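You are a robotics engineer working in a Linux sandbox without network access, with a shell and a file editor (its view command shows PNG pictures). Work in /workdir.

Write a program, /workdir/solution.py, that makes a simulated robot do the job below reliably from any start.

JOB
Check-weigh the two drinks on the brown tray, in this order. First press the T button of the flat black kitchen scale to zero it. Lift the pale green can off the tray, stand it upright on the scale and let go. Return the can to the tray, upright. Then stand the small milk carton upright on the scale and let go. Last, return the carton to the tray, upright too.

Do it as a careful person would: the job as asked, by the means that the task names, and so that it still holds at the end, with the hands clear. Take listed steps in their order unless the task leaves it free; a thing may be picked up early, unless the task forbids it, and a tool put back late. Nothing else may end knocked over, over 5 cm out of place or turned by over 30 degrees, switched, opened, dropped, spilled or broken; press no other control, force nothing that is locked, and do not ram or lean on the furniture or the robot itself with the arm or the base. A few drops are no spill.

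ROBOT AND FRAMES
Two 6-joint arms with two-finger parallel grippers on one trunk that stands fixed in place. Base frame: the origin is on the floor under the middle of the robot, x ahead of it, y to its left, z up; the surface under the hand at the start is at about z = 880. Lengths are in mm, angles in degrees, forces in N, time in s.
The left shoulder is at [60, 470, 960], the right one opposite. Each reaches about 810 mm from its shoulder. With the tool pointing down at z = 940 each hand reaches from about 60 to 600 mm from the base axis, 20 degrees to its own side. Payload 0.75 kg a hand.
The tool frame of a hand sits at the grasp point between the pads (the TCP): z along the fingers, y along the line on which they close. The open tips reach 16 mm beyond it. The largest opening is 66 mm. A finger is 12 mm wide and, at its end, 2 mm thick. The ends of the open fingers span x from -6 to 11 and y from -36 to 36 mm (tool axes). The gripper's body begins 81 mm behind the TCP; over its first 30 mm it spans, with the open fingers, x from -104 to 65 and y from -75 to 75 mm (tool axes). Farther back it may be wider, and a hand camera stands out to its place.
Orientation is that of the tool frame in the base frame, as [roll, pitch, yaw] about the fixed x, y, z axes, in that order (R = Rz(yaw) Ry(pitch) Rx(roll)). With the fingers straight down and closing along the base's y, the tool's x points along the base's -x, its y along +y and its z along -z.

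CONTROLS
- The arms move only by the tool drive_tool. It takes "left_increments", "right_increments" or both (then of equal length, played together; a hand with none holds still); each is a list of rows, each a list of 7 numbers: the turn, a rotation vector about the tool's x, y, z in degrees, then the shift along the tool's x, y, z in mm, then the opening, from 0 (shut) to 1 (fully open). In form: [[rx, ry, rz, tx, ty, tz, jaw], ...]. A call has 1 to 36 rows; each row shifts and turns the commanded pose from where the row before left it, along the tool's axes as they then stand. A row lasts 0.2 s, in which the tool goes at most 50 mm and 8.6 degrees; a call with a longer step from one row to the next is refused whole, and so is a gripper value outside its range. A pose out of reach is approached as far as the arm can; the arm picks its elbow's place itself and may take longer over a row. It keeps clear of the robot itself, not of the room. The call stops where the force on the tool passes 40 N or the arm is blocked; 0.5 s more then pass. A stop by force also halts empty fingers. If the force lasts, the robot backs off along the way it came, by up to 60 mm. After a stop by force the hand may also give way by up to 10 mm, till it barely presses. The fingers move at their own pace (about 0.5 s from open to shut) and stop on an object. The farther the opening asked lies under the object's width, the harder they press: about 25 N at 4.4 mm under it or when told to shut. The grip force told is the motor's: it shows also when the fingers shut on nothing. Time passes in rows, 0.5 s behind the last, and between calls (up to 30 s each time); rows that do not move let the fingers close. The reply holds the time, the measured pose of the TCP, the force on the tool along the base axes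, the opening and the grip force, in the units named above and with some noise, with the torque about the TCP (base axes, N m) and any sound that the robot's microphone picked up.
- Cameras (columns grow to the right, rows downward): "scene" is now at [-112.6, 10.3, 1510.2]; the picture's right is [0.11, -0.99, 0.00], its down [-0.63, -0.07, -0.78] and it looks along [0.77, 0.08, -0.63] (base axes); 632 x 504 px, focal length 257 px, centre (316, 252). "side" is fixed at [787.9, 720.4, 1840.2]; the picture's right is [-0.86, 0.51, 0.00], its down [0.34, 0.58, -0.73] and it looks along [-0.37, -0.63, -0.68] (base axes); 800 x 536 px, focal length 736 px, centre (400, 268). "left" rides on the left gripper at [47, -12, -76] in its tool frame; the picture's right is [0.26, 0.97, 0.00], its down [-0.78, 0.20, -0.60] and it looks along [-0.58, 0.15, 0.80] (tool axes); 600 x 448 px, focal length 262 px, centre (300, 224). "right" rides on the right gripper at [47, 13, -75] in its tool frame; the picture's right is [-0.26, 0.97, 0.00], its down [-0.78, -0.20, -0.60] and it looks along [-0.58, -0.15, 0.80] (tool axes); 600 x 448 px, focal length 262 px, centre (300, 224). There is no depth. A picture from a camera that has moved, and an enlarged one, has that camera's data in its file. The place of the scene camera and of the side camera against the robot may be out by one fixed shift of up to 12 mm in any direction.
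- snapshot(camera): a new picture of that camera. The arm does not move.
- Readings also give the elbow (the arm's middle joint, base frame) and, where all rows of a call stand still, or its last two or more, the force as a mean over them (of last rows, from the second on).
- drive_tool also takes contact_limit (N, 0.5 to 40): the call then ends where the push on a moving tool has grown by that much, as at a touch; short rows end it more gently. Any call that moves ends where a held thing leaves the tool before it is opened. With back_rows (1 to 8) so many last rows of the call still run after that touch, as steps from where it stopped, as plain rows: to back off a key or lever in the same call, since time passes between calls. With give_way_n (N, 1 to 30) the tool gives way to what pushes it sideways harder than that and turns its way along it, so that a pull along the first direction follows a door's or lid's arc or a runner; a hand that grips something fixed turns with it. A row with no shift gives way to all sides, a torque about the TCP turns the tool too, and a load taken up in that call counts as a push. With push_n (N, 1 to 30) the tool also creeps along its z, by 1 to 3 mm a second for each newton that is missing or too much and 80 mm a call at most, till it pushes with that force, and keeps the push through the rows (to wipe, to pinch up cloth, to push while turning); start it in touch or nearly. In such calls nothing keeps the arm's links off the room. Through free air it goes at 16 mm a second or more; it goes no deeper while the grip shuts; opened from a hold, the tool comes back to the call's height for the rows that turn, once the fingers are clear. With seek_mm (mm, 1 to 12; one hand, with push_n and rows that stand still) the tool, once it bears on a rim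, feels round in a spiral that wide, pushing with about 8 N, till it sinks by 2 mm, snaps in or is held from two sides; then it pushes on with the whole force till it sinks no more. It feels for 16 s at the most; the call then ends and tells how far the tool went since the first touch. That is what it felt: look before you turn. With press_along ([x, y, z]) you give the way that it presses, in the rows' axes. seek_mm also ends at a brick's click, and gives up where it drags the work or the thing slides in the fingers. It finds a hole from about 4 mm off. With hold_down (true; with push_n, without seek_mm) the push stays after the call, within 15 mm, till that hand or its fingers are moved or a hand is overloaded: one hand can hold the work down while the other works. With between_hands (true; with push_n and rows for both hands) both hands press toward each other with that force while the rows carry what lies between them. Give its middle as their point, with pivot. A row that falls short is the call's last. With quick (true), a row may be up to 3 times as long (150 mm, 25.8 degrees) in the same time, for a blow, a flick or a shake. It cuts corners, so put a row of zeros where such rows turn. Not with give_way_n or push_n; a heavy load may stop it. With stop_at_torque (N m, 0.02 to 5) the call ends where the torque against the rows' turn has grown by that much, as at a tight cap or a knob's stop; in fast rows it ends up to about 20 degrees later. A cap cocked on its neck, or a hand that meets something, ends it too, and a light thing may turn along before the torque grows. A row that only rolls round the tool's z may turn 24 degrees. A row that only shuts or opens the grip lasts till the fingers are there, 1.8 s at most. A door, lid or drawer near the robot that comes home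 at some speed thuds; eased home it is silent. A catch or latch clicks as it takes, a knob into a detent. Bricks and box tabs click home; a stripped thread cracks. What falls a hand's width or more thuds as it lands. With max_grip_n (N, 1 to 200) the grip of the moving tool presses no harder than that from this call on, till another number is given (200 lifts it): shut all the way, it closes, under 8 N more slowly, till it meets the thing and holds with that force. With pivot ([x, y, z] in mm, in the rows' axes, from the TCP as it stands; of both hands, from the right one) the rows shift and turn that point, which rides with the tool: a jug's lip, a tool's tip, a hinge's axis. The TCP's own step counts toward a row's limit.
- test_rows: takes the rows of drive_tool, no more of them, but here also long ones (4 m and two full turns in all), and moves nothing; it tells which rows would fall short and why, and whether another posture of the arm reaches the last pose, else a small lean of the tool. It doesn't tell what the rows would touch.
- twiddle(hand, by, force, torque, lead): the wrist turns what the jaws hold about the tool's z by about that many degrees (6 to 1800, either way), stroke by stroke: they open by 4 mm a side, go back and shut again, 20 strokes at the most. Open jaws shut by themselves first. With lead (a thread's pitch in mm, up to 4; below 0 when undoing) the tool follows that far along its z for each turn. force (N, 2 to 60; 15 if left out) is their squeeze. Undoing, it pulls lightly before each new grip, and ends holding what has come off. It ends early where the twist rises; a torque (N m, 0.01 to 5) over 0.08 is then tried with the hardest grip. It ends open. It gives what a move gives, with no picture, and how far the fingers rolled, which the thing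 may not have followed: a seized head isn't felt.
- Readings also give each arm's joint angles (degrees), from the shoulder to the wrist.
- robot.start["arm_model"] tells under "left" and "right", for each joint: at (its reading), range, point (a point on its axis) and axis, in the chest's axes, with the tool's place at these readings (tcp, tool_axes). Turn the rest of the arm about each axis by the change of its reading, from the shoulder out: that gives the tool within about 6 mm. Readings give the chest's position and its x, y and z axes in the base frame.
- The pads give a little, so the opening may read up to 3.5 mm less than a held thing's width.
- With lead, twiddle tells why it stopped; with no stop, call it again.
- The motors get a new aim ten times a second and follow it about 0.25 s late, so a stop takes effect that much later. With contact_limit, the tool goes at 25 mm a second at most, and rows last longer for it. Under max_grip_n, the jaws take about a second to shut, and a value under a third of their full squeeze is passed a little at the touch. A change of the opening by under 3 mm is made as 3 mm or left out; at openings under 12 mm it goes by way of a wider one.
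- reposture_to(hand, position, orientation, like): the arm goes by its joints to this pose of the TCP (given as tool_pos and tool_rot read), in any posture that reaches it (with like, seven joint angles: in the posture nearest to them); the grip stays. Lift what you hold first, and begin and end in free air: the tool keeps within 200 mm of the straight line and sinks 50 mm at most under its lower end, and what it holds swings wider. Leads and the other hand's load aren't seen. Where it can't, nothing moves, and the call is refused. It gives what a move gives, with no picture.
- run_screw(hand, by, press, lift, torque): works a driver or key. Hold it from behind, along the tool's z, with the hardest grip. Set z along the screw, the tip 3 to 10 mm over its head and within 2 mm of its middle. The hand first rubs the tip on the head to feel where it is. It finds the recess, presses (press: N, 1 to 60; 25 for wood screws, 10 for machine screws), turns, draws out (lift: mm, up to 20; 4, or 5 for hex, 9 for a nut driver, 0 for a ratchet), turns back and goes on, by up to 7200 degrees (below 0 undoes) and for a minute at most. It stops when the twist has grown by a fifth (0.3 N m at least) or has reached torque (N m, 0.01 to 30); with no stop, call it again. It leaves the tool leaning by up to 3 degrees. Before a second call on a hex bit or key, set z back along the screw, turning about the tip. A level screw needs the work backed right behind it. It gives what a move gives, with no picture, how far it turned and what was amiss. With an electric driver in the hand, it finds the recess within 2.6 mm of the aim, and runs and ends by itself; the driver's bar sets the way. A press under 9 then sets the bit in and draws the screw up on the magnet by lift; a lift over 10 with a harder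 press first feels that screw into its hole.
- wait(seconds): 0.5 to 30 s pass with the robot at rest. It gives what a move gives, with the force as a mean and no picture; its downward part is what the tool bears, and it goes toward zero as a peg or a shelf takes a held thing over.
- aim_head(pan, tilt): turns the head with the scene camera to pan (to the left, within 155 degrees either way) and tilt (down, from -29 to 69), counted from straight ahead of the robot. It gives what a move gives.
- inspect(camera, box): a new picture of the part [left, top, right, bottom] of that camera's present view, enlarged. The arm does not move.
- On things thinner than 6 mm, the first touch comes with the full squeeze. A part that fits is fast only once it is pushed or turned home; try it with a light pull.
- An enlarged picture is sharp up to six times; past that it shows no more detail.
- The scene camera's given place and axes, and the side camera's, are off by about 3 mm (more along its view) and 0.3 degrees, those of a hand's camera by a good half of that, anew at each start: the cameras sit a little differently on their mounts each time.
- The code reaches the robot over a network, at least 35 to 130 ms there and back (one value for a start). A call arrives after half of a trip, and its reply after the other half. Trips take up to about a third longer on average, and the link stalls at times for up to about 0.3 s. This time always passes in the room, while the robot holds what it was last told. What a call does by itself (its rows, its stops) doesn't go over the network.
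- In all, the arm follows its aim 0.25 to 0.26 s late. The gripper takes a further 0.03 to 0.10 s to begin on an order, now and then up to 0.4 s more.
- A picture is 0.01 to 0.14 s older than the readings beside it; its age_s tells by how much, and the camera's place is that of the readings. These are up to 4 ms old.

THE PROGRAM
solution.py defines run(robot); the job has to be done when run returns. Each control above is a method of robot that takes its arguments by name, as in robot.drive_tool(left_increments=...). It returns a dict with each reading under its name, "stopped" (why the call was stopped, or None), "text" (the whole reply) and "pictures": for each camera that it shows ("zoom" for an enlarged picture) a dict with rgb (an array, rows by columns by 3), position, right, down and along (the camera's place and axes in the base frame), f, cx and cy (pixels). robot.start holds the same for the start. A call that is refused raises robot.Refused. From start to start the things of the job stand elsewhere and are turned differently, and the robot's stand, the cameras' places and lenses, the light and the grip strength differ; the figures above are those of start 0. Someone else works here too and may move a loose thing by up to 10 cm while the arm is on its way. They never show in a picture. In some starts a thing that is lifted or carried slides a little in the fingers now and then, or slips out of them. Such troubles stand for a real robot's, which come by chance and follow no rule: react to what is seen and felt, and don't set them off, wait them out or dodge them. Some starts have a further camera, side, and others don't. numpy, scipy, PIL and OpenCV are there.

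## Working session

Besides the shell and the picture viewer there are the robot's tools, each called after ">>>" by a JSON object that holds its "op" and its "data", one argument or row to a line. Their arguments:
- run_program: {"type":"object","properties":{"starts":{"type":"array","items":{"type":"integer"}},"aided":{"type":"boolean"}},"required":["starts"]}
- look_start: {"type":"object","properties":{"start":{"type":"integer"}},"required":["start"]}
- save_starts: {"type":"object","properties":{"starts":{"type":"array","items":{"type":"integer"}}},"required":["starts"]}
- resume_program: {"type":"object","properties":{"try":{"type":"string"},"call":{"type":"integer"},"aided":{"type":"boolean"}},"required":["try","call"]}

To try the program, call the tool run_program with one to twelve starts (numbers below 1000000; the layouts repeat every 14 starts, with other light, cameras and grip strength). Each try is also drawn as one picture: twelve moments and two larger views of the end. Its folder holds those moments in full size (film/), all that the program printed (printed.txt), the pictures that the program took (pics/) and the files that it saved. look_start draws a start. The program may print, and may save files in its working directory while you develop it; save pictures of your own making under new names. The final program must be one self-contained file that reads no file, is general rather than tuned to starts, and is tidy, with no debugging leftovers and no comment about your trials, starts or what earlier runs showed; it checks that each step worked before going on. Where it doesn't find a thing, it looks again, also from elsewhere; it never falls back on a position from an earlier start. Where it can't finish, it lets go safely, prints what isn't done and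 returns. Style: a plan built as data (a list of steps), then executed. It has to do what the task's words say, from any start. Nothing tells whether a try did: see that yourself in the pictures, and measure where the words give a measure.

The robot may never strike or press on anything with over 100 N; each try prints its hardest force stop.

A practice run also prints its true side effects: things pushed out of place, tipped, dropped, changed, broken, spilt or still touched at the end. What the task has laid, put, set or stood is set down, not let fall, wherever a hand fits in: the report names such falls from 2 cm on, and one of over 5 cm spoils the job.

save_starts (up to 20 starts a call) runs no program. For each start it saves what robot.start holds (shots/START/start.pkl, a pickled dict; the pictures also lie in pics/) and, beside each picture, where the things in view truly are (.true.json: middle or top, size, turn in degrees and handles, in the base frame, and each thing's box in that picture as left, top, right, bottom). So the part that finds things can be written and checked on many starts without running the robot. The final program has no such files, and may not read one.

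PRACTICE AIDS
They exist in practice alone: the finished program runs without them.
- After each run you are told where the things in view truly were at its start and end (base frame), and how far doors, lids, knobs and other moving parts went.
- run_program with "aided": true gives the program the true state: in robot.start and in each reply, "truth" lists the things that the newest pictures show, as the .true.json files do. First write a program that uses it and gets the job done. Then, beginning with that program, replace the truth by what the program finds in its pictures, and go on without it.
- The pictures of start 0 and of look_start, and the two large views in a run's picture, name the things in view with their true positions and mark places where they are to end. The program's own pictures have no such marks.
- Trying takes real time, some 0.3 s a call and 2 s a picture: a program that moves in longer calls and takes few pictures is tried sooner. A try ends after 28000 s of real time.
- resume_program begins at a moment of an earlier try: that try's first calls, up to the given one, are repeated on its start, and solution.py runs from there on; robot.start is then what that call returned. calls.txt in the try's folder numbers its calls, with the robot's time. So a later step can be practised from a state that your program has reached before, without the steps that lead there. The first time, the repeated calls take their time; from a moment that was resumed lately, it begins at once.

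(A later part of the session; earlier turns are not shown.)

>>> {"op": "run_program", "data": {
  "starts": [247,248,249,250,251,252,253,254,255,256,257,258]
}}

```text
start 247: the program ran to its end; ended at 491 s after 370 calls; force stops 0; side effects: none; picture: runs/030_start247/film.png
truly, at the start (base frame, mm): kitchen scale tare button middle [410.0, -364.0, 899.0], slid to -0.0 (shut 0.0, open 2.0); empty soda can middle [480.0, 20.0, 945.0], turned -90.0 degrees; kitchen scale middle [387.0, -265.0, 889.0], turned -20.0 degrees; mess tray middle [480.0, 70.0, 890.0], turned 0.0 degrees; chocolate milk carton middle [480.0, 150.0, 933.0], turned -90.0 degrees
truly, at the end (base frame, mm): kitchen scale tare button middle [410.0, -364.0, 899.0], slid to -0.0 (shut 0.0, open 2.0); empty soda can middle [482.0, 27.0, 945.0], turned -88.0 degrees; kitchen scale middle [387.0, -265.0, 889.0], turned -20.0 degrees; mess tray middle [480.0, 70.0, 890.0], turned 0.0 degrees; chocolate milk carton middle [395.0, 122.0, 933.0], turned -54.0 degrees; salad spinner crank middle [284.0, 700.0, 947.0], turned to 0.0 degrees (shut 0.0, open 360.0); orange middle [366.0, -709.0, 921.0], turned -101.0 degrees
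truly, parts that move: kitchen scale tare button slides from 0 (shut) to 2 (open) mm: -0 at the start, -0 to 2 on the way, -0 at the end; salad spinner crank turns from 0 (shut) to 360 (open) degrees: 0 at the start, 0 to 0 on the way, 0 at the end; salad spinner lid turns from 0 (shut) to 105 (open) degrees: -0 at the start, -0 to -0 on the way, -0 at the end; third island back left drawer slides from 0 (shut) to 260 (open) mm: 0 at the start, 0 to 0 on the way, 0 at the end; bread bin lid turns from 0 (shut) to 78 (open) degrees: -0 at the start, -0 to -0 on the way, -0 at the end

start 248: the program ran to its end; ended at 469 s after 331 calls; force stops 0; side effects: none; picture: runs/030_start248/film.png
truly, at the start (base frame, mm): kitchen scale tare button middle [429.0, -57.0, 899.0], slid to -0.0 (shut 0.0, open 2.0); empty soda can middle [480.0, 120.0, 945.0], turned -90.0 degrees; kitchen scale middle [352.0, -124.0, 889.0], turned 98.0 degrees; mess tray middle [480.0, 170.0, 890.0], turned 0.0 degrees; chocolate milk carton middle [480.0, 250.0, 933.0], turned -90.0 degrees
truly, at the end (base frame, mm): kitchen scale tare button middle [429.0, -57.0, 899.0], slid to -0.0 (shut 0.0, open 2.0); empty soda can middle [482.0, 105.0, 945.0], turned -91.0 degrees; kitchen scale middle [352.0, -124.0, 889.0], turned 98.0 degrees; mess tray middle [480.0, 170.0, 890.0], turned 0.0 degrees; chocolate milk carton middle [482.0, 235.0, 933.0], turned -143.0 degrees; orange middle [366.0, -610.0, 921.0], turned -101.0 degrees; orange middle [440.0, -628.0, 919.0], turned -52.0 degrees; orange middle [354.0, -685.0, 918.0], turned -39.0 degrees
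truly, parts that move: kitchen scale tare button slides from 0 (shut) to 2 (open) mm: -0 at the start, -0 to 2 on the way, -0 at the end

start 249: the program ran to its end; ended at 466 s after 350 calls; force stops 0; side effects: none; picture: runs/030_start249/film.png
truly, at the start (base frame, mm): kitchen scale tare button middle [393.0, -222.0, 899.0], slid to -0.0 (shut 0.0, open 2.0); empty soda can middle [480.0, 120.0, 945.0], turned -90.0 degrees; kitchen scale middle [459.0, -144.0, 889.0], turned -73.0 degrees; mess tray middle [480.0, 170.0, 890.0], turned 0.0 degrees; chocolate milk carton middle [480.0, 250.0, 933.0], turned -90.0 degrees
truly, at the end (base frame, mm): kitchen scale tare button middle [393.0, -222.0, 899.0], slid to -0.0 (shut 0.0, open 2.0); empty soda can middle [418.0, 108.0, 945.0], turned -125.0 degrees; kitchen scale middle [459.0, -144.0, 889.0], turned -73.0 degrees; mess tray middle [480.0, 170.0, 890.0], turned 0.0 degrees; chocolate milk carton middle [394.0, 231.0, 933.0], turned -85.0 degrees; orange middle [366.0, -610.0, 921.0], turned -101.0 degrees; orange middle [440.0, -628.0, 919.0], turned -52.0 degrees; orange middle [354.0, -685.0, 918.0], turned -39.0 degrees
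truly, parts that move: kitchen scale tare button slides from 0 (shut) to 2 (open) mm: -0 at the start, -0 to 2 on the way, -0 at the end; bread bin lid turns from 0 (shut) to 78 (open) degrees: -0 at the start, -0 to -0 on the way, -0 at the end; third island back left drawer slides from 0 (shut) to 260 (open) mm: 0 at the start, 0 to 0 on the way, 0 at the end

start 250: the program ran to its end; ended at 576 s after 428 calls; force stops 0; side effects: none; picture: runs/030_start250/film.png
truly, at the start (base frame, mm): kitchen scale tare button middle [557.0, -240.0, 899.0], slid to -0.0 (shut 0.0, open 2.0); empty soda can middle [530.0, 120.0, 945.0], turned -90.0 degrees; kitchen scale middle [472.0, -184.0, 889.0], turned 24.0 degrees; mess tray middle [530.0, 170.0, 890.0], turned 0.0 degrees; chocolate milk carton middle [530.0, 250.0, 933.0], turned -90.0 degrees; orange middle [404.0, -685.0, 918.0], turned -39.0 degrees; orange middle [406.0, -782.0, 920.0], turned -171.0 degrees; orange middle [416.0, -609.0, 921.0], turned -101.0 degrees; orange middle [386.0, -854.0, 919.0], turned 124.0 degrees; orange middle [501.0, -708.0, 919.0], turned 135.0 degrees; orange crate middle [490.0, -770.0, 935.0], turned -94.0 degrees; orange middle [490.0, -628.0, 919.0], turned -52.0 degrees; orange middle [503.0, -780.0, 920.0], turned 53.0 degrees; orange middle [490.0, -865.0, 920.0], turned -141.0 degrees; orange middle [390.0, -940.0, 921.0], turned -107.0 degrees; orange middle [593.0, -617.0, 921.0], turned 125.0 degrees
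truly, at the end (base frame, mm): kitchen scale tare button middle [557.0, -240.0, 899.0], slid to -0.0 (shut 0.0, open 2.0); empty soda can middle [443.0, 103.0, 945.0], turned -91.0 degrees; kitchen scale middle [472.0, -184.0, 889.0], turned 24.0 degrees; mess tray middle [530.0, 170.0, 890.0], turned 0.0 degrees; chocolate milk carton middle [413.0, 235.0, 933.0], turned -84.0 degrees; orange middle [416.0, -609.0, 921.0], turned -101.0 degrees; orange middle [404.0, -685.0, 918.0], turned -39.0 degrees; orange middle [490.0, -628.0, 919.0], turned -52.0 degrees
truly, parts that move: kitchen scale tare button slides from 0 (shut) to 2 (open) mm: -0 at the start, -0 to 2 on the way, -0 at the end; third island back left drawer slides from 0 (shut) to 260 (open) mm: 0 at the start, 0 to 0 on the way, 0 at the end; bread bin lid turns from 0 (shut) to 78 (open) degrees: -0 at the start, -0 to -0 on the way, -0 at the end
Trying again: the right hand does not see the can where it was.

start 251: the program ran to its end; ended at 499 s after 357 calls; force stops 0; side effects: none; picture: runs/030_start251/film.png
truly, at the start (base frame, mm): kitchen scale tare button middle [340.0, -243.0, 899.0], slid to -0.0 (shut 0.0, open 2.0); empty soda can middle [480.0, 20.0, 945.0], turned -90.0 degrees; kitchen scale middle [442.0, -252.0, 889.0], turned -128.0 degrees; mess tray middle [480.0, 70.0, 890.0], turned 0.0 degrees; chocolate milk carton middle [480.0, 150.0, 933.0], turned -90.0 degrees
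truly, at the end (base frame, mm): kitchen scale tare button middle [340.0, -243.0, 899.0], slid to -0.0 (shut 0.0, open 2.0); empty soda can middle [480.0, 19.0, 945.0], turned -89.0 degrees; kitchen scale middle [442.0, -252.0, 889.0], turned -128.0 degrees; mess tray middle [480.0, 70.0, 890.0], turned 0.0 degrees; chocolate milk carton middle [359.0, 113.0, 933.0], turned -119.0 degrees; salad spinner crank middle [284.0, 700.0, 947.0], turned to 0.0 degrees (shut 0.0, open 360.0); orange middle [366.0, -710.0, 921.0], turned -101.0 degrees
truly, parts that move: kitchen scale tare button slides from 0 (shut) to 2 (open) mm: -0 at the start, -0 to 2 on the way, -0 at the end; salad spinner crank turns from 0 (shut) to 360 (open) degrees: 0 at the start, 0 to 0 on the way, 0 at the end; third island back left drawer slides from 0 (shut) to 260 (open) mm: 0 at the start, 0 to 0 on the way, 0 at the end; bread bin lid turns from 0 (shut) to 78 (open) degrees: -0 at the start, -0 to -0 on the way, -0 at the end

start 252: the program ran to its end; ended at 464 s after 348 calls; force stops 0; side effects: none; picture: runs/030_start252/film.png
truly, at the start (base frame, mm): kitchen scale tare button middle [358.0, -286.0, 899.0], slid to -0.0 (shut 0.0, open 2.0); empty soda can middle [480.0, 70.0, 945.0], turned -90.0 degrees; kitchen scale middle [375.0, -185.0, 889.0], turned -42.0 degrees; mess tray middle [480.0, 120.0, 890.0], turned 0.0 degrees; chocolate milk carton middle [480.0, 200.0, 933.0], turned -90.0 degrees
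truly, at the end (base frame, mm): kitchen scale tare button middle [358.0, -286.0, 899.0], slid to -0.0 (shut 0.0, open 2.0); empty soda can middle [468.0, 54.0, 945.0], turned -105.0 degrees; kitchen scale middle [375.0, -185.0, 889.0], turned -42.0 degrees; mess tray middle [480.0, 120.0, 890.0], turned 0.0 degrees; chocolate milk carton middle [453.0, 187.0, 933.0], turned -86.0 degrees; orange middle [366.0, -660.0, 921.0], turned -101.0 degrees; salad spinner crank middle [284.0, 750.0, 947.0], turned to 0.0 degrees (shut 0.0, open 360.0); orange middle [440.0, -678.0, 919.0], turned -52.0 degrees; orange middle [354.0, -735.0, 918.0], turned -39.0 degrees
truly, parts that move: kitchen scale tare button slides from 0 (shut) to 2 (open) mm: -0 at the start, -0 to 2 on the way, -0 at the end; salad spinner crank turns from 0 (shut) to 360 (open) degrees: 0 at the start, 0 to 0 on the way, 0 at the end; third island back left drawer slides from 0 (shut) to 260 (open) mm: 0 at the start, 0 to 0 on the way, 0 at the end

start 253: the program ran to its end; ended at 480 s after 345 calls; force stops 0; side effects: none; picture: runs/030_start253/film.png
truly, at the start (base frame, mm): kitchen scale tare button middle [436.0, -251.0, 899.0], slid to -0.0 (shut 0.0, open 2.0); empty soda can middle [480.0, 120.0, 945.0], turned -90.0 degrees; kitchen scale middle [374.0, -170.0, 889.0], turned 5.0 degrees; mess tray middle [480.0, 170.0, 890.0], turned 0.0 degrees; chocolate milk carton middle [480.0, 250.0, 933.0], turned -90.0 degrees
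truly, at the end (base frame, mm): kitchen scale tare button middle [436.0, -251.0, 899.0], slid to -0.0 (shut 0.0, open 2.0); empty soda can middle [470.0, 113.0, 945.0], turned -93.0 degrees; kitchen scale middle [374.0, -170.0, 889.0], turned 5.0 degrees; mess tray middle [480.0, 170.0, 890.0], turned 0.0 degrees; chocolate milk carton middle [470.0, 232.0, 933.0], turned -96.0 degrees; orange middle [366.0, -610.0, 921.0], turned -101.0 degrees; orange middle [440.0, -628.0, 919.0], turned -52.0 degrees; orange middle [354.0, -685.0, 918.0], turned -39.0 degrees
truly, parts that move: kitchen scale tare button slides from 0 (shut) to 2 (open) mm: -0 at the start, -0 to 2 on the way, -0 at the end; third island back left drawer slides from 0 (shut) to 260 (open) mm: 0 at the start, 0 to 0 on the way, 0 at the end; bread bin lid turns from 0 (shut) to 78 (open) degrees: -0 at the start, -0 to -0 on the way, -0 at the end

start 254: the program ran to its end; ended at 710 s after 533 calls; force stops 11, the hardest at 40 N; side effects: none; picture: runs/030_start254/film.png
truly, at the start (base frame, mm): kitchen scale tare button middle [543.0, -273.0, 899.0], slid to -0.0 (shut 0.0, open 2.0); empty soda can middle [480.0, 120.0, 945.0], turned -90.0 degrees; kitchen scale middle [477.0, -195.0, 889.0], turned 8.0 degrees; mess tray middle [480.0, 170.0, 890.0], turned 0.0 degrees; chocolate milk carton middle [480.0, 250.0, 933.0], turned -90.0 degrees; orange middle [354.0, -685.0, 918.0], turned -39.0 degrees; orange middle [356.0, -782.0, 920.0], turned -171.0 degrees; orange middle [366.0, -610.0, 921.0], turned -101.0 degrees; orange middle [451.0, -708.0, 919.0], turned 135.0 degrees; orange crate middle [440.0, -770.0, 935.0], turned -94.0 degrees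; orange middle [335.0, -854.0, 919.0], turned 124.0 degrees; orange middle [453.0, -780.0, 920.0], turned 53.0 degrees; orange middle [440.0, -628.0, 919.0], turned -52.0 degrees; orange middle [440.0, -865.0, 920.0], turned -141.0 degrees; orange middle [340.0, -941.0, 921.0], turned -107.0 degrees; orange middle [542.0, -617.0, 921.0], turned 125.0 degrees
truly, at the end (base frame, mm): kitchen scale tare button middle [543.0, -273.0, 899.0], slid to -0.0 (shut 0.0, open 2.0); empty soda can middle [418.0, 107.0, 945.0], turned -116.0 degrees; kitchen scale middle [477.0, -195.0, 889.0], turned 8.0 degrees; mess tray middle [480.0, 170.0, 890.0], turned 0.0 degrees; chocolate milk carton middle [394.0, 224.0, 933.0], turned -88.0 degrees; orange middle [366.0, -610.0, 921.0], turned -101.0 degrees; orange middle [440.0, -628.0, 919.0], turned -52.0 degrees; orange middle [354.0, -685.0, 918.0], turned -39.0 degrees
truly, parts that move: kitchen scale tare button slides from 0 (shut) to 2 (open) mm: -0 at the start, -0 to 2 on the way, -0 at the end; third island back left drawer slides from 0 (shut) to 260 (open) mm: 0 at the start, 0 to 0 on the way, 0 at the end; bread bin lid turns from 0 (shut) to 78 (open) degrees: -0 at the start, -0 to -0 on the way, -0 at the end

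start 255: the program ran to its end; ended at 431 s after 326 calls; force stops 0; side effects: none; picture: runs/030_start255/film.png
truly, at the start (base frame, mm): kitchen scale tare button middle [463.0, -124.0, 899.0], slid to -0.0 (shut 0.0, open 2.0); empty soda can middle [480.0, 20.0, 945.0], turned -90.0 degrees; kitchen scale middle [384.0, -189.0, 889.0], turned 97.0 degrees; mess tray middle [480.0, 70.0, 890.0], turned 0.0 degrees; chocolate milk carton middle [480.0, 150.0, 933.0], turned -90.0 degrees; orange middle [366.0, -710.0, 921.0], turned -101.0 degrees; orange middle [354.0, -785.0, 918.0], turned -39.0 degrees; orange middle [440.0, -728.0, 919.0], turned -52.0 degrees; orange middle [356.0, -882.0, 920.0], turned -171.0 degrees; orange middle [451.0, -808.0, 919.0], turned 135.0 degrees; orange crate middle [440.0, -870.0, 935.0], turned -94.0 degrees; orange middle [453.0, -880.0, 920.0], turned 53.0 degrees; orange middle [335.0, -954.0, 919.0], turned 124.0 degrees; orange middle [542.0, -717.0, 921.0], turned 125.0 degrees; orange middle [440.0, -965.0, 920.0], turned -141.0 degrees; orange middle [340.0, -1041.0, 921.0], turned -107.0 degrees
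truly, at the end (base frame, mm): kitchen scale tare button middle [463.0, -124.0, 899.0], slid to -0.0 (shut 0.0, open 2.0); empty soda can middle [489.0, 26.0, 945.0], turned -89.0 degrees; kitchen scale middle [384.0, -189.0, 889.0], turned 97.0 degrees; mess tray middle [480.0, 70.0, 890.0], turned 0.0 degrees; chocolate milk carton middle [480.0, 135.0, 933.0], turned -166.0 degrees; salad spinner crank middle [284.0, 700.0, 947.0], turned to 0.0 degrees (shut 0.0, open 360.0); orange middle [366.0, -710.0, 921.0], turned -101.0 degrees
truly, parts that move: kitchen scale tare button slides from 0 (shut) to 2 (open) mm: -0 at the start, -0 to 2 on the way, -0 at the end; salad spinner crank turns from 0 (shut) to 360 (open) degrees: 0 at the start, 0 to 0 on the way, 0 at the end

start 256: the program ran to its end; ended at 487 s after 361 calls; force stops 0; side effects: none; picture: runs/030_start256/film.png
truly, at the start (base frame, mm): kitchen scale tare button middle [345.0, -69.0, 899.0], slid to -0.0 (shut 0.0, open 2.0); empty soda can middle [480.0, 120.0, 945.0], turned -90.0 degrees; kitchen scale middle [392.0, -160.0, 889.0], turned 175.0 degrees; mess tray middle [480.0, 170.0, 890.0], turned 0.0 degrees; chocolate milk carton middle [480.0, 250.0, 933.0], turned -90.0 degrees
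truly, at the end (base frame, mm): kitchen scale tare button middle [345.0, -69.0, 899.0], slid to -0.0 (shut 0.0, open 2.0); empty soda can middle [386.0, 110.0, 945.0], turned -91.0 degrees; kitchen scale middle [392.0, -160.0, 889.0], turned 175.0 degrees; mess tray middle [480.0, 170.0, 890.0], turned 0.0 degrees; chocolate milk carton middle [366.0, 235.0, 933.0], turned -89.0 degrees; orange middle [366.0, -609.0, 921.0], turned -101.0 degrees; orange middle [440.0, -628.0, 919.0], turned -52.0 degrees; orange middle [354.0, -685.0, 918.0], turned -39.0 degrees
truly, parts that move: kitchen scale tare button slides from 0 (shut) to 2 (open) mm: -0 at the start, -0 to 2 on the way, -0 at the end; third island back left drawer slides from 0 (shut) to 260 (open) mm: 0 at the start, 0 to 0 on the way, 0 at the end

start 257: the program ran to its end; ended at 453 s after 325 calls; force stops 0; side effects: none; picture: runs/030_start257/film.png
truly, at the start (base frame, mm): kitchen scale tare button middle [357.0, -57.0, 899.0], slid to -0.0 (shut 0.0, open 2.0); empty soda can middle [480.0, 70.0, 945.0], turned -90.0 degrees; kitchen scale middle [413.0, -142.0, 889.0], turned -179.0 degrees; mess tray middle [480.0, 120.0, 890.0], turned 0.0 degrees; chocolate milk carton middle [480.0, 200.0, 933.0], turned -90.0 degrees
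truly, at the end (base frame, mm): kitchen scale tare button middle [357.0, -57.0, 899.0], slid to -0.0 (shut 0.0, open 2.0); empty soda can middle [468.0, 59.0, 945.0], turned -103.0 degrees; kitchen scale middle [413.0, -142.0, 889.0], turned -179.0 degrees; mess tray middle [480.0, 120.0, 890.0], turned 0.0 degrees; chocolate milk carton middle [453.0, 181.0, 933.0], turned -88.0 degrees; orange middle [366.0, -659.0, 921.0], turned -101.0 degrees; salad spinner crank middle [284.0, 750.0, 947.0], turned to 0.0 degrees (shut 0.0, open 360.0); orange middle [440.0, -678.0, 919.0], turned -52.0 degrees; orange middle [354.0, -735.0, 918.0], turned -39.0 degrees
truly, parts that move: kitchen scale tare button slides from 0 (shut) to 2 (open) mm: -0 at the start, -0 to 2 on the way, -0 at the end; salad spinner crank turns from 0 (shut) to 360 (open) degrees: 0 at the start, 0 to 0 on the way, 0 at the end

start 258: the program ran to its end; ended at 540 s after 412 calls; force stops 0; side effects: none; picture: runs/030_start258/film.png
truly, at the start (base frame, mm): kitchen scale tare button middle [387.0, -205.0, 899.0], slid to -0.0 (shut 0.0, open 2.0); empty soda can middle [530.0, 120.0, 945.0], turned -90.0 degrees; kitchen scale middle [483.0, -172.0, 889.0], turned -104.0 degrees; mess tray middle [530.0, 170.0, 890.0], turned 0.0 degrees; chocolate milk carton middle [530.0, 250.0, 933.0], turned -90.0 degrees
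truly, at the end (base frame, mm): kitchen scale tare button middle [387.0, -205.0, 899.0], slid to -0.0 (shut 0.0, open 2.0); empty soda can middle [423.0, 104.0, 945.0], turned -151.0 degrees; kitchen scale middle [483.0, -172.0, 889.0], turned -104.0 degrees; mess tray middle [530.0, 170.0, 890.0], turned 0.0 degrees; chocolate milk carton middle [410.0, 234.0, 933.0], turned -84.0 degrees; orange middle [416.0, -609.0, 921.0], turned -101.0 degrees; orange middle [404.0, -685.0, 918.0], turned -39.0 degrees; orange middle [490.0, -628.0, 919.0], turned -52.0 degrees
truly, parts that move: kitchen scale tare button slides from 0 (shut) to 2 (open) mm: -0 at the start, -0 to 2 on the way, -0 at the end; third island back left drawer slides from 0 (shut) to 260 (open) mm: 0 at the start, 0 to 0 on the way, 0 at the end; bread bin lid turns from 0 (shut) to 78 (open) degrees: -0 at the start, -0 to -0 on the way, -0 at the end
```

```bash
cd /workdir; ls; ls src; wc -l src/*; cat runs/030_start254/printed.txt | head -50; wc runs/030_start254/trace.txt
```

```text
build.sh
dev
dump.py
mont.py
pics
runs
shots
solution.py
src
src_bak1
src_bak2
src_bak3
start0
v
00_head.py
10_motion.py
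20_shapes.py
30_vision.py
40_plan.py
50_room.py
60_job.py
   89 src/00_head.py
  264 src/10_motion.py
  144 src/20_shapes.py
  215 src/30_vision.py
  277 src/40_plan.py
  178 src/50_room.py
  465 src/60_job.py
 1632 total
  497 11305 57868 runs/030_start254/trace.txt
```

```bash
cd /workdir; cat src/00_head.py src/10_motion.py
```

```text
"""Check-weigh a can and a milk carton from a tray on a kitchen scale.

Lengths are in mm and angles in degrees, in the robot's base frame unless said otherwise.
"""
import itertools
import math
from collections import namedtuple

import cv2
import numpy as np
from scipy.spatial.transform import Rotation

UP = np.array([0.0, 0.0, 1.0])


class Trouble(Exception):
    """A step cannot be finished."""


class Setback(Trouble):
    """One attempt at a step has failed; another may work."""


# ---------------------------------------------------------------- geometry

Pose = namedtuple("Pose", "p R")
ORIGIN = Pose(np.zeros(3), np.eye(3))


def unit(v):
    return v / np.linalg.norm(v, axis=-1, keepdims=True)


def turn(vector):
    """Rotation matrix of a rotation vector in degrees."""
    return cv2.Rodrigues(np.radians(np.asarray(vector, float)))[0]


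def turn_of(R):
    """Rotation vector, in degrees, of a rotation matrix."""
    return Rotation.from_matrix(R).as_rotvec(degrees=True)


def wrap(angle, period=360.0):
    return (angle + period / 2) % period - period / 2


def heading(v):
    return math.degrees(math.atan2(v[1], v[0]))


def level(azimuth):
    return np.array([math.cos(math.radians(azimuth)), math.sin(math.radians(azimuth)), 0.0])


def pointing(azimuth, tilt):
    """Tool axes with the fingers closing level, leaning by tilt from straight down toward azimuth."""
    z = level(azimuth) * math.sin(math.radians(tilt)) - UP * math.cos(math.radians(tilt))
    y = level(azimuth + 90)
    return np.column_stack([np.cross(y, z), y, z])


def shifted(pose, by):
    return Pose(pose.p + by, pose.R)


def compose(frame, pose):
    return Pose(frame.p + frame.R @ pose.p, frame.R @ pose.R)


def relative(frame, pose):
    return Pose(frame.R.T @ (pose.p - frame.p), frame.R.T @ pose.R)


def apart(a, b):
    """Level distance between two points."""
    return math.hypot(a[0] - b[0], a[1] - b[1])


def blend(a, b, share):
    return Pose(a.p + share * (b.p - a.p), turn(share * turn_of(b.R @ a.R.T)) @ a.R)


def between(a, b, step, degrees):
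    """Evenly spaced poses after a, up to and with b."""
    n = max(1, math.ceil(np.linalg.norm(b.p - a.p) / step), math.ceil(np.linalg.norm(turn_of(b.R @ a.R.T)) / degrees))
    return [blend(a, b, k / n) for k in range(1, n + 1)]


# ---------------------------------------------------------------- the arms

JOINTS = [0, 1, 3, 4, 5, 6]         # of the seven that are told, these move
FULL_OPENING = 66.0
SOFTNESS = 0.0004                   # degrees that a joint gives for each N mm


class Link:
    """Passes calls to the robot; keeps the newest readings and counts the clicks that were heard."""

    def __init__(self, robot):
        self.robot, self.reading, self.clicks = robot, robot.start, 0

    def call(self, name, **arguments):
        reply = getattr(self.robot, name)(**arguments)
        if "left_tool_pos" in reply:
            self.reading = reply
        self.clicks += sum(line.startswith("heard") and "click" in line for line in reply["text"].splitlines())
        return reply

    def picture(self, camera):
        return self.call("snapshot", camera=camera)["pictures"][camera]


class Chain:
    """Kinematics of one arm, from the model that the robot tells."""

    def __init__(self, start, hand):
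        model = start["arm_model"][hand]
        chest, axes = np.array(start["chest position"]), np.array(start["chest axes"])
        self.at = np.array(model["at"])[JOINTS]
        self.range = np.array(model["range"])[JOINTS]
        self.points = chest + np.array(model["point"])[JOINTS] @ axes
        self.axes = unit(np.array(model["axis"])[JOINTS] @ axes)
        self.shoulder, elbow, wrist = self.points[[1, 2, 4]]
        self.upper, self.fore = np.linalg.norm(elbow - self.shoulder), np.linalg.norm(wrist - elbow)
        self.hand = np.linalg.norm(chest + np.array(model["tcp"]) @ axes - wrist)
        self.rest = self._arm_angles(wrist)
        self.waist_sense = np.sign(self.axes[0, 2])

    def wrist(self, pose):
        return pose.p - pose.R[:, 2] * self.hand

    def stretch(self, pose):
        return np.linalg.norm(self.wrist(pose) - self.shoulder)

    def _arm_angles(self, wrist):
        """Heading, lean of the upper arm and bend of the elbow that bring the wrist there."""
        v = wrist - self.shoulder
        d = np.linalg.norm(v)
        inner = math.acos(np.clip((self.upper ** 2 + d * d - self.fore ** 2) / (2 * self.upper * d), -1, 1))
        bend = math.acos(np.clip((d * d - self.upper ** 2 - self.fore ** 2) / (2 * self.upper * self.fore), -1, 1))
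        return np.array([heading(v), math.degrees(math.acos(v[2] / d) - inner), math.degrees(bend)])

    def arm_joints(self, pose):
        """The three joints that place the wrist."""
        change = wrap(self._arm_angles(self.wrist(pose)) - self.rest)
        return self.at[:3] + change * [self.waist_sense, 1, 1]

    def limbs(self, pose):
        """Directions of the elbow's axis, the upper arm and the forearm."""
        azimuth, lean, bend = self._arm_angles(self.wrist(pose))
        upper, fore = (level(azimuth) * math.sin(a) + UP * math.cos(a) for a in np.radians([lean, lean + bend]))
        return level(azimuth + 90), upper, fore

    def wrist_angles(self, pose):
        """Bend between the forearm and the tool (singular at zero), and the forearm's roll."""
        across, _, fore = self.limbs(pose)
        z = pose.R[:, 2]
        return math.degrees(math.acos(np.clip(fore @ z, -1, 1))), heading([z @ np.cross(across, fore), z @ across])

    def joint_lines(self, pose):
        """The six joints' axes, and a point on each."""
        across, upper, fore = self.limbs(pose)
        z, wrist = pose.R[:, 2], self.wrist(pose)
        return (np.array([UP, across, across, fore, unit(np.cross(fore, z) + 1e-9 * across), z]),
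                np.array([self.shoulder, self.shoulder, self.shoulder + self.upper * upper, wrist, wrist, wrist]))

    def offset(self, pose, change):
        """The pose after the first three joints have turned on by change."""
        axes, points = self.joint_lines(pose)
        for joint in (2, 1, 0):
            R = turn(axes[joint] * change[joint] * (self.waist_sense if joint == 0 else 1))
            pose = Pose(points[joint] + R @ (pose.p - points[joint]), R @ pose.R)
        return pose

    def within_reach(self, pose):
        """The pose, drawn in toward the shoulder if the arm would have to be straight."""
        v = self.wrist(pose) - self.shoulder
        allowed = math.sqrt(max((self.upper + self.fore - 4) ** 2 - v[2] ** 2, 0))
        return shifted(pose, -max(0.0, math.hypot(v[0], v[1]) - allowed) * level(heading(v)))

    def swing(self, a, b):
        """Poses from a to b on the way round the shoulder, which keeps the wrist in reach and unwound."""
        ends = []
        for pose in (a, b):
            wrist = self.wrist(pose) - self.shoulder
            back = turn(-heading(wrist) * UP)
            ends.append((heading(wrist), Pose(back @ wrist, back @ pose.R)))
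        (first, near), (last, far) = ends
        n = math.ceil(max(np.linalg.norm(b.p - a.p) / 30, np.linalg.norm(turn_of(b.R @ a.R.T)) / 5, 1))
        poses = []
        for share in np.arange(1, n + 1) / n:
            round_by = turn((first + share * wrap(last - first)) * UP)
            R = round_by @ turn(share * turn_of(far.R @ near.R.T)) @ near.R
            poses.append(Pose(self.shoulder + round_by @ (near.p + share * (far.p - near.p)) + R[:, 2] * self.hand, R))
        return poses


class Bearings:
    """Where a hand truly is against its readings, learnt from what its camera sees of things whose place is known.

    The unknowns are an offset of each joint and a shift of the head's camera.
    """
    SPREAD = np.array([1.0, 0.7, 0.6, 2.5, 2.0, 2.0, 9.0, 9.0, 5.0])

    def __init__(self, chain):
        self.chain, self.offsets, self.sightings = chain, np.zeros(9), []

    @property
    def shift(self):
        return self.offsets[6:]

    def slopes(self, read, point):
        """Shift of a point that rides with the hand, and the hand's turn, for a unit of each unknown."""
        axes, points = self.chain.joint_lines(read)
        return np.block([[np.cross(np.radians(axes), point - points).T, np.eye(3)], [axes.T, np.zeros((3, 3))]])

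    def true(self, read):
        error = self.slopes(read, read.p) @ self.offsets
        return Pose(read.p + error[:3], turn(error[3:]) @ read.R)

    def read(self, true):
        read = true
        for _ in range(4):
            error = self.slopes(read, read.p) @ self.offsets
            read = Pose(true.p - error[:3], turn(-error[3:]) @ true.R)
        return read

    def add(self, read, seen, known, turn_counts):
        """At this reading a frame was seen at one pose, and is known to be at another."""
        weights = np.array([0.25, 0.25, 0.33, 0.8, 0.8, 0.7 * turn_counts])
        miss = np.r_[known.p - seen.p, turn_of(known.R @ seen.R.T)]
        self.sightings.append((self.slopes(read, seen.p) * weights[:, None], miss * weights))
        trust = np.ones(len(self.sightings))
        for _ in range(6):
            normal = np.diag(self.SPREAD ** -2.0) + sum(t * A.T @ A for t, (A, _) in zip(trust, self.sightings))
            self.offsets = np.linalg.solve(normal, sum(t * A.T @ b for t, (A, b) in zip(trust, self.sightings)))
            trust = np.array([1 / (1 + np.sum((b - A @ self.offsets) ** 2) / 9) ** 2 for A, b in self.sightings])


class Arm:
    """Moves one hand. The joints stick, so each is commanded ahead by the lag it has shown in that direction."""

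    def __init__(self, link, hand):
        self.link, self.hand = link, hand
        self.chain = Chain(link.reading, hand)
        self.bearings = Bearings(self.chain)
        self.command, self.command_known = self.read, False
        self.jaw, self.load = 1.0, 0.0
        self.learnt = np.zeros((3, 2))          # correction of the lag: joint by direction (falling, rising)

    def reading(self, name):
        return self.link.reading[f"{self.hand}_{name}"]

    @property
    def read(self):
        """The tool's pose as the motors tell it."""
        return Pose(np.array(self.reading("tool_pos")),
                    Rotation.from_euler("xyz", self.reading("tool_rot"), degrees=True).as_matrix())

    @property
    def pose(self):
        """The tool's pose in the room."""
        return self.bearings.true(self.read)

    @property
    def width(self):
        return self.reading("gripper_width")

    def lags(self, read):
        """Lag of each arm joint in both directions; it grows with the weight that the joint holds out."""
        lift = np.interp(apart(self.chain.wrist(read), self.chain.shoulder), [150, 410, 540], [0.7, 1.5, 2.4])
        sag = [[SOFTNESS * self.load * apart(read.p, point)] for point in self.chain.joint_lines(read)[1][1:3]]
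        return np.array([[-0.15, 0.15], [-lift, 0.4], [-0.35, 0.35]]) - [[0], *sag] + self.learnt

    def drive(self, commands, **options):
        """Play these commanded poses, a row each."""
        rows, poses, last = [], [], self.command
        for command in commands:
            for pose in between(last, self.chain.within_reach(command), 46, 8):
                step = relative(last, pose)
                rows.append([float(v) for v in (*turn_of(step.R), *step.p, self.jaw)])
                poses.append(pose)
                last = pose
        for first in range(0, len(rows), 36):
            batch = rows[first:first + 36]
            stopped = self.link.call("drive_tool", **{self.hand + "_increments": batch}, **options)["stopped"]
            if stopped:
                self.command, self.command_known = self.read, False
                raise Setback(f"the {self.hand} arm was stopped: {stopped}")
            self.command = poses[first + len(batch) - 1]

    def paced(self, waypoints, step, degrees):
        """Readings to pass on straight lines through these poses, a row apart; the start and the end are gentle."""
        poses = [self.pose]
        for waypoint in waypoints:
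            poses += between(poses[-1], waypoint, step / 4, degrees / 4)
        reads = [self.read] + [self.chain.within_reach(self.bearings.read(pose)) for pose in poses[1:]]
        shifts = np.linalg.norm(np.diff([read.p for read in reads], axis=0), axis=1)
        turns = np.array([np.linalg.norm(turn_of(b.R @ a.R.T)) for a, b in zip(reads, reads[1:])])
        # The straighter the arm, the larger the force that is read from the joints' drag, so the slower they go.
        bends = np.abs(np.diff([self.chain.arm_joints(read) for read in reads], axis=0)).max(1)
        bends *= np.interp([self.chain.stretch(read) for read in reads[1:]], [540, 595], [1, 2.5])
        rows = np.r_[0, np.cumsum(np.max([shifts / step, turns / degrees, bends / degrees], axis=0) + 1e-6)]
        strides = np.ones(math.ceil(rows[-1]) + 1)
        strides[[0, -1]] = 0.5
        path = [self.read]
        for place in np.interp(np.cumsum(strides) / strides.sum() * rows[-1], rows, np.arange(len(rows))):
            first = min(int(place), len(reads) - 2)
            path.append(blend(reads[first], reads[first + 1], place - first))
        return path

    def follow(self, waypoints, step=25.0, degrees=5.0, settle=True):
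        """Go through these poses in the room; settling takes the strain off the joints."""
        path = self.paced(waypoints, step, degrees)
        joints = [self.chain.arm_joints(read) for read in path]
        sense, turned_at, commands = np.zeros(3), joints[0].copy(), []
        for read, q in zip(path[1:], joints[1:]):
            moved = np.abs(q - turned_at) > 0.04
            sense[moved], turned_at[moved] = np.sign(q - turned_at)[moved], q[moved]
            lags = self.lags(read)
            commands.append(self.chain.offset(read, lags.mean(1) + sense * (lags[:, 1] - lags[:, 0]) / 2))
        slack = [self.chain.offset(path[-1], lags.mean(1))] if settle else []
        self.drive(commands + [commands[-1]] * 2 + slack)
        short = np.clip(joints[-1] - self.chain.arm_joints(self.read), -0.6, 0.6)
        for joint in np.flatnonzero(sense):
            self.learnt[joint, int(sense[joint] > 0)] += 0.8 * short[joint]

    def travel(self, pose):
        """A longer move through free air."""
        self.follow(self.chain.swing(self.pose, pose), step=40, degrees=7)

    def reset_command(self):
        """Name the commanded pose outright; after a stop it is not known exactly. In free air only."""
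        self.command = self.read
        self.link.call("reposture_to", hand=self.hand, position=self.reading("tool_pos"),
                       orientation=self.reading("tool_rot"), like=self.reading("joint angles"))
        self.command_known, self.learnt = True, np.zeros((3, 2))

    def set_jaws(self, opening, force=200, rows=5):
        self.jaw = opening
        self.drive([self.command] * rows, max_grip_n=force)

    def bearing_force(self):
        """Upward force on the resting tool, with the joints' friction in it."""
        return self.reading("mean force")[2]

    def sink(self, depth, way=-UP):
        """Command the tool lower, from where it was last commanded."""
        lower = shifted(self.command, depth * way)
        self.drive(between(self.command, lower, 2.0, 5) + [lower] * 3)
```

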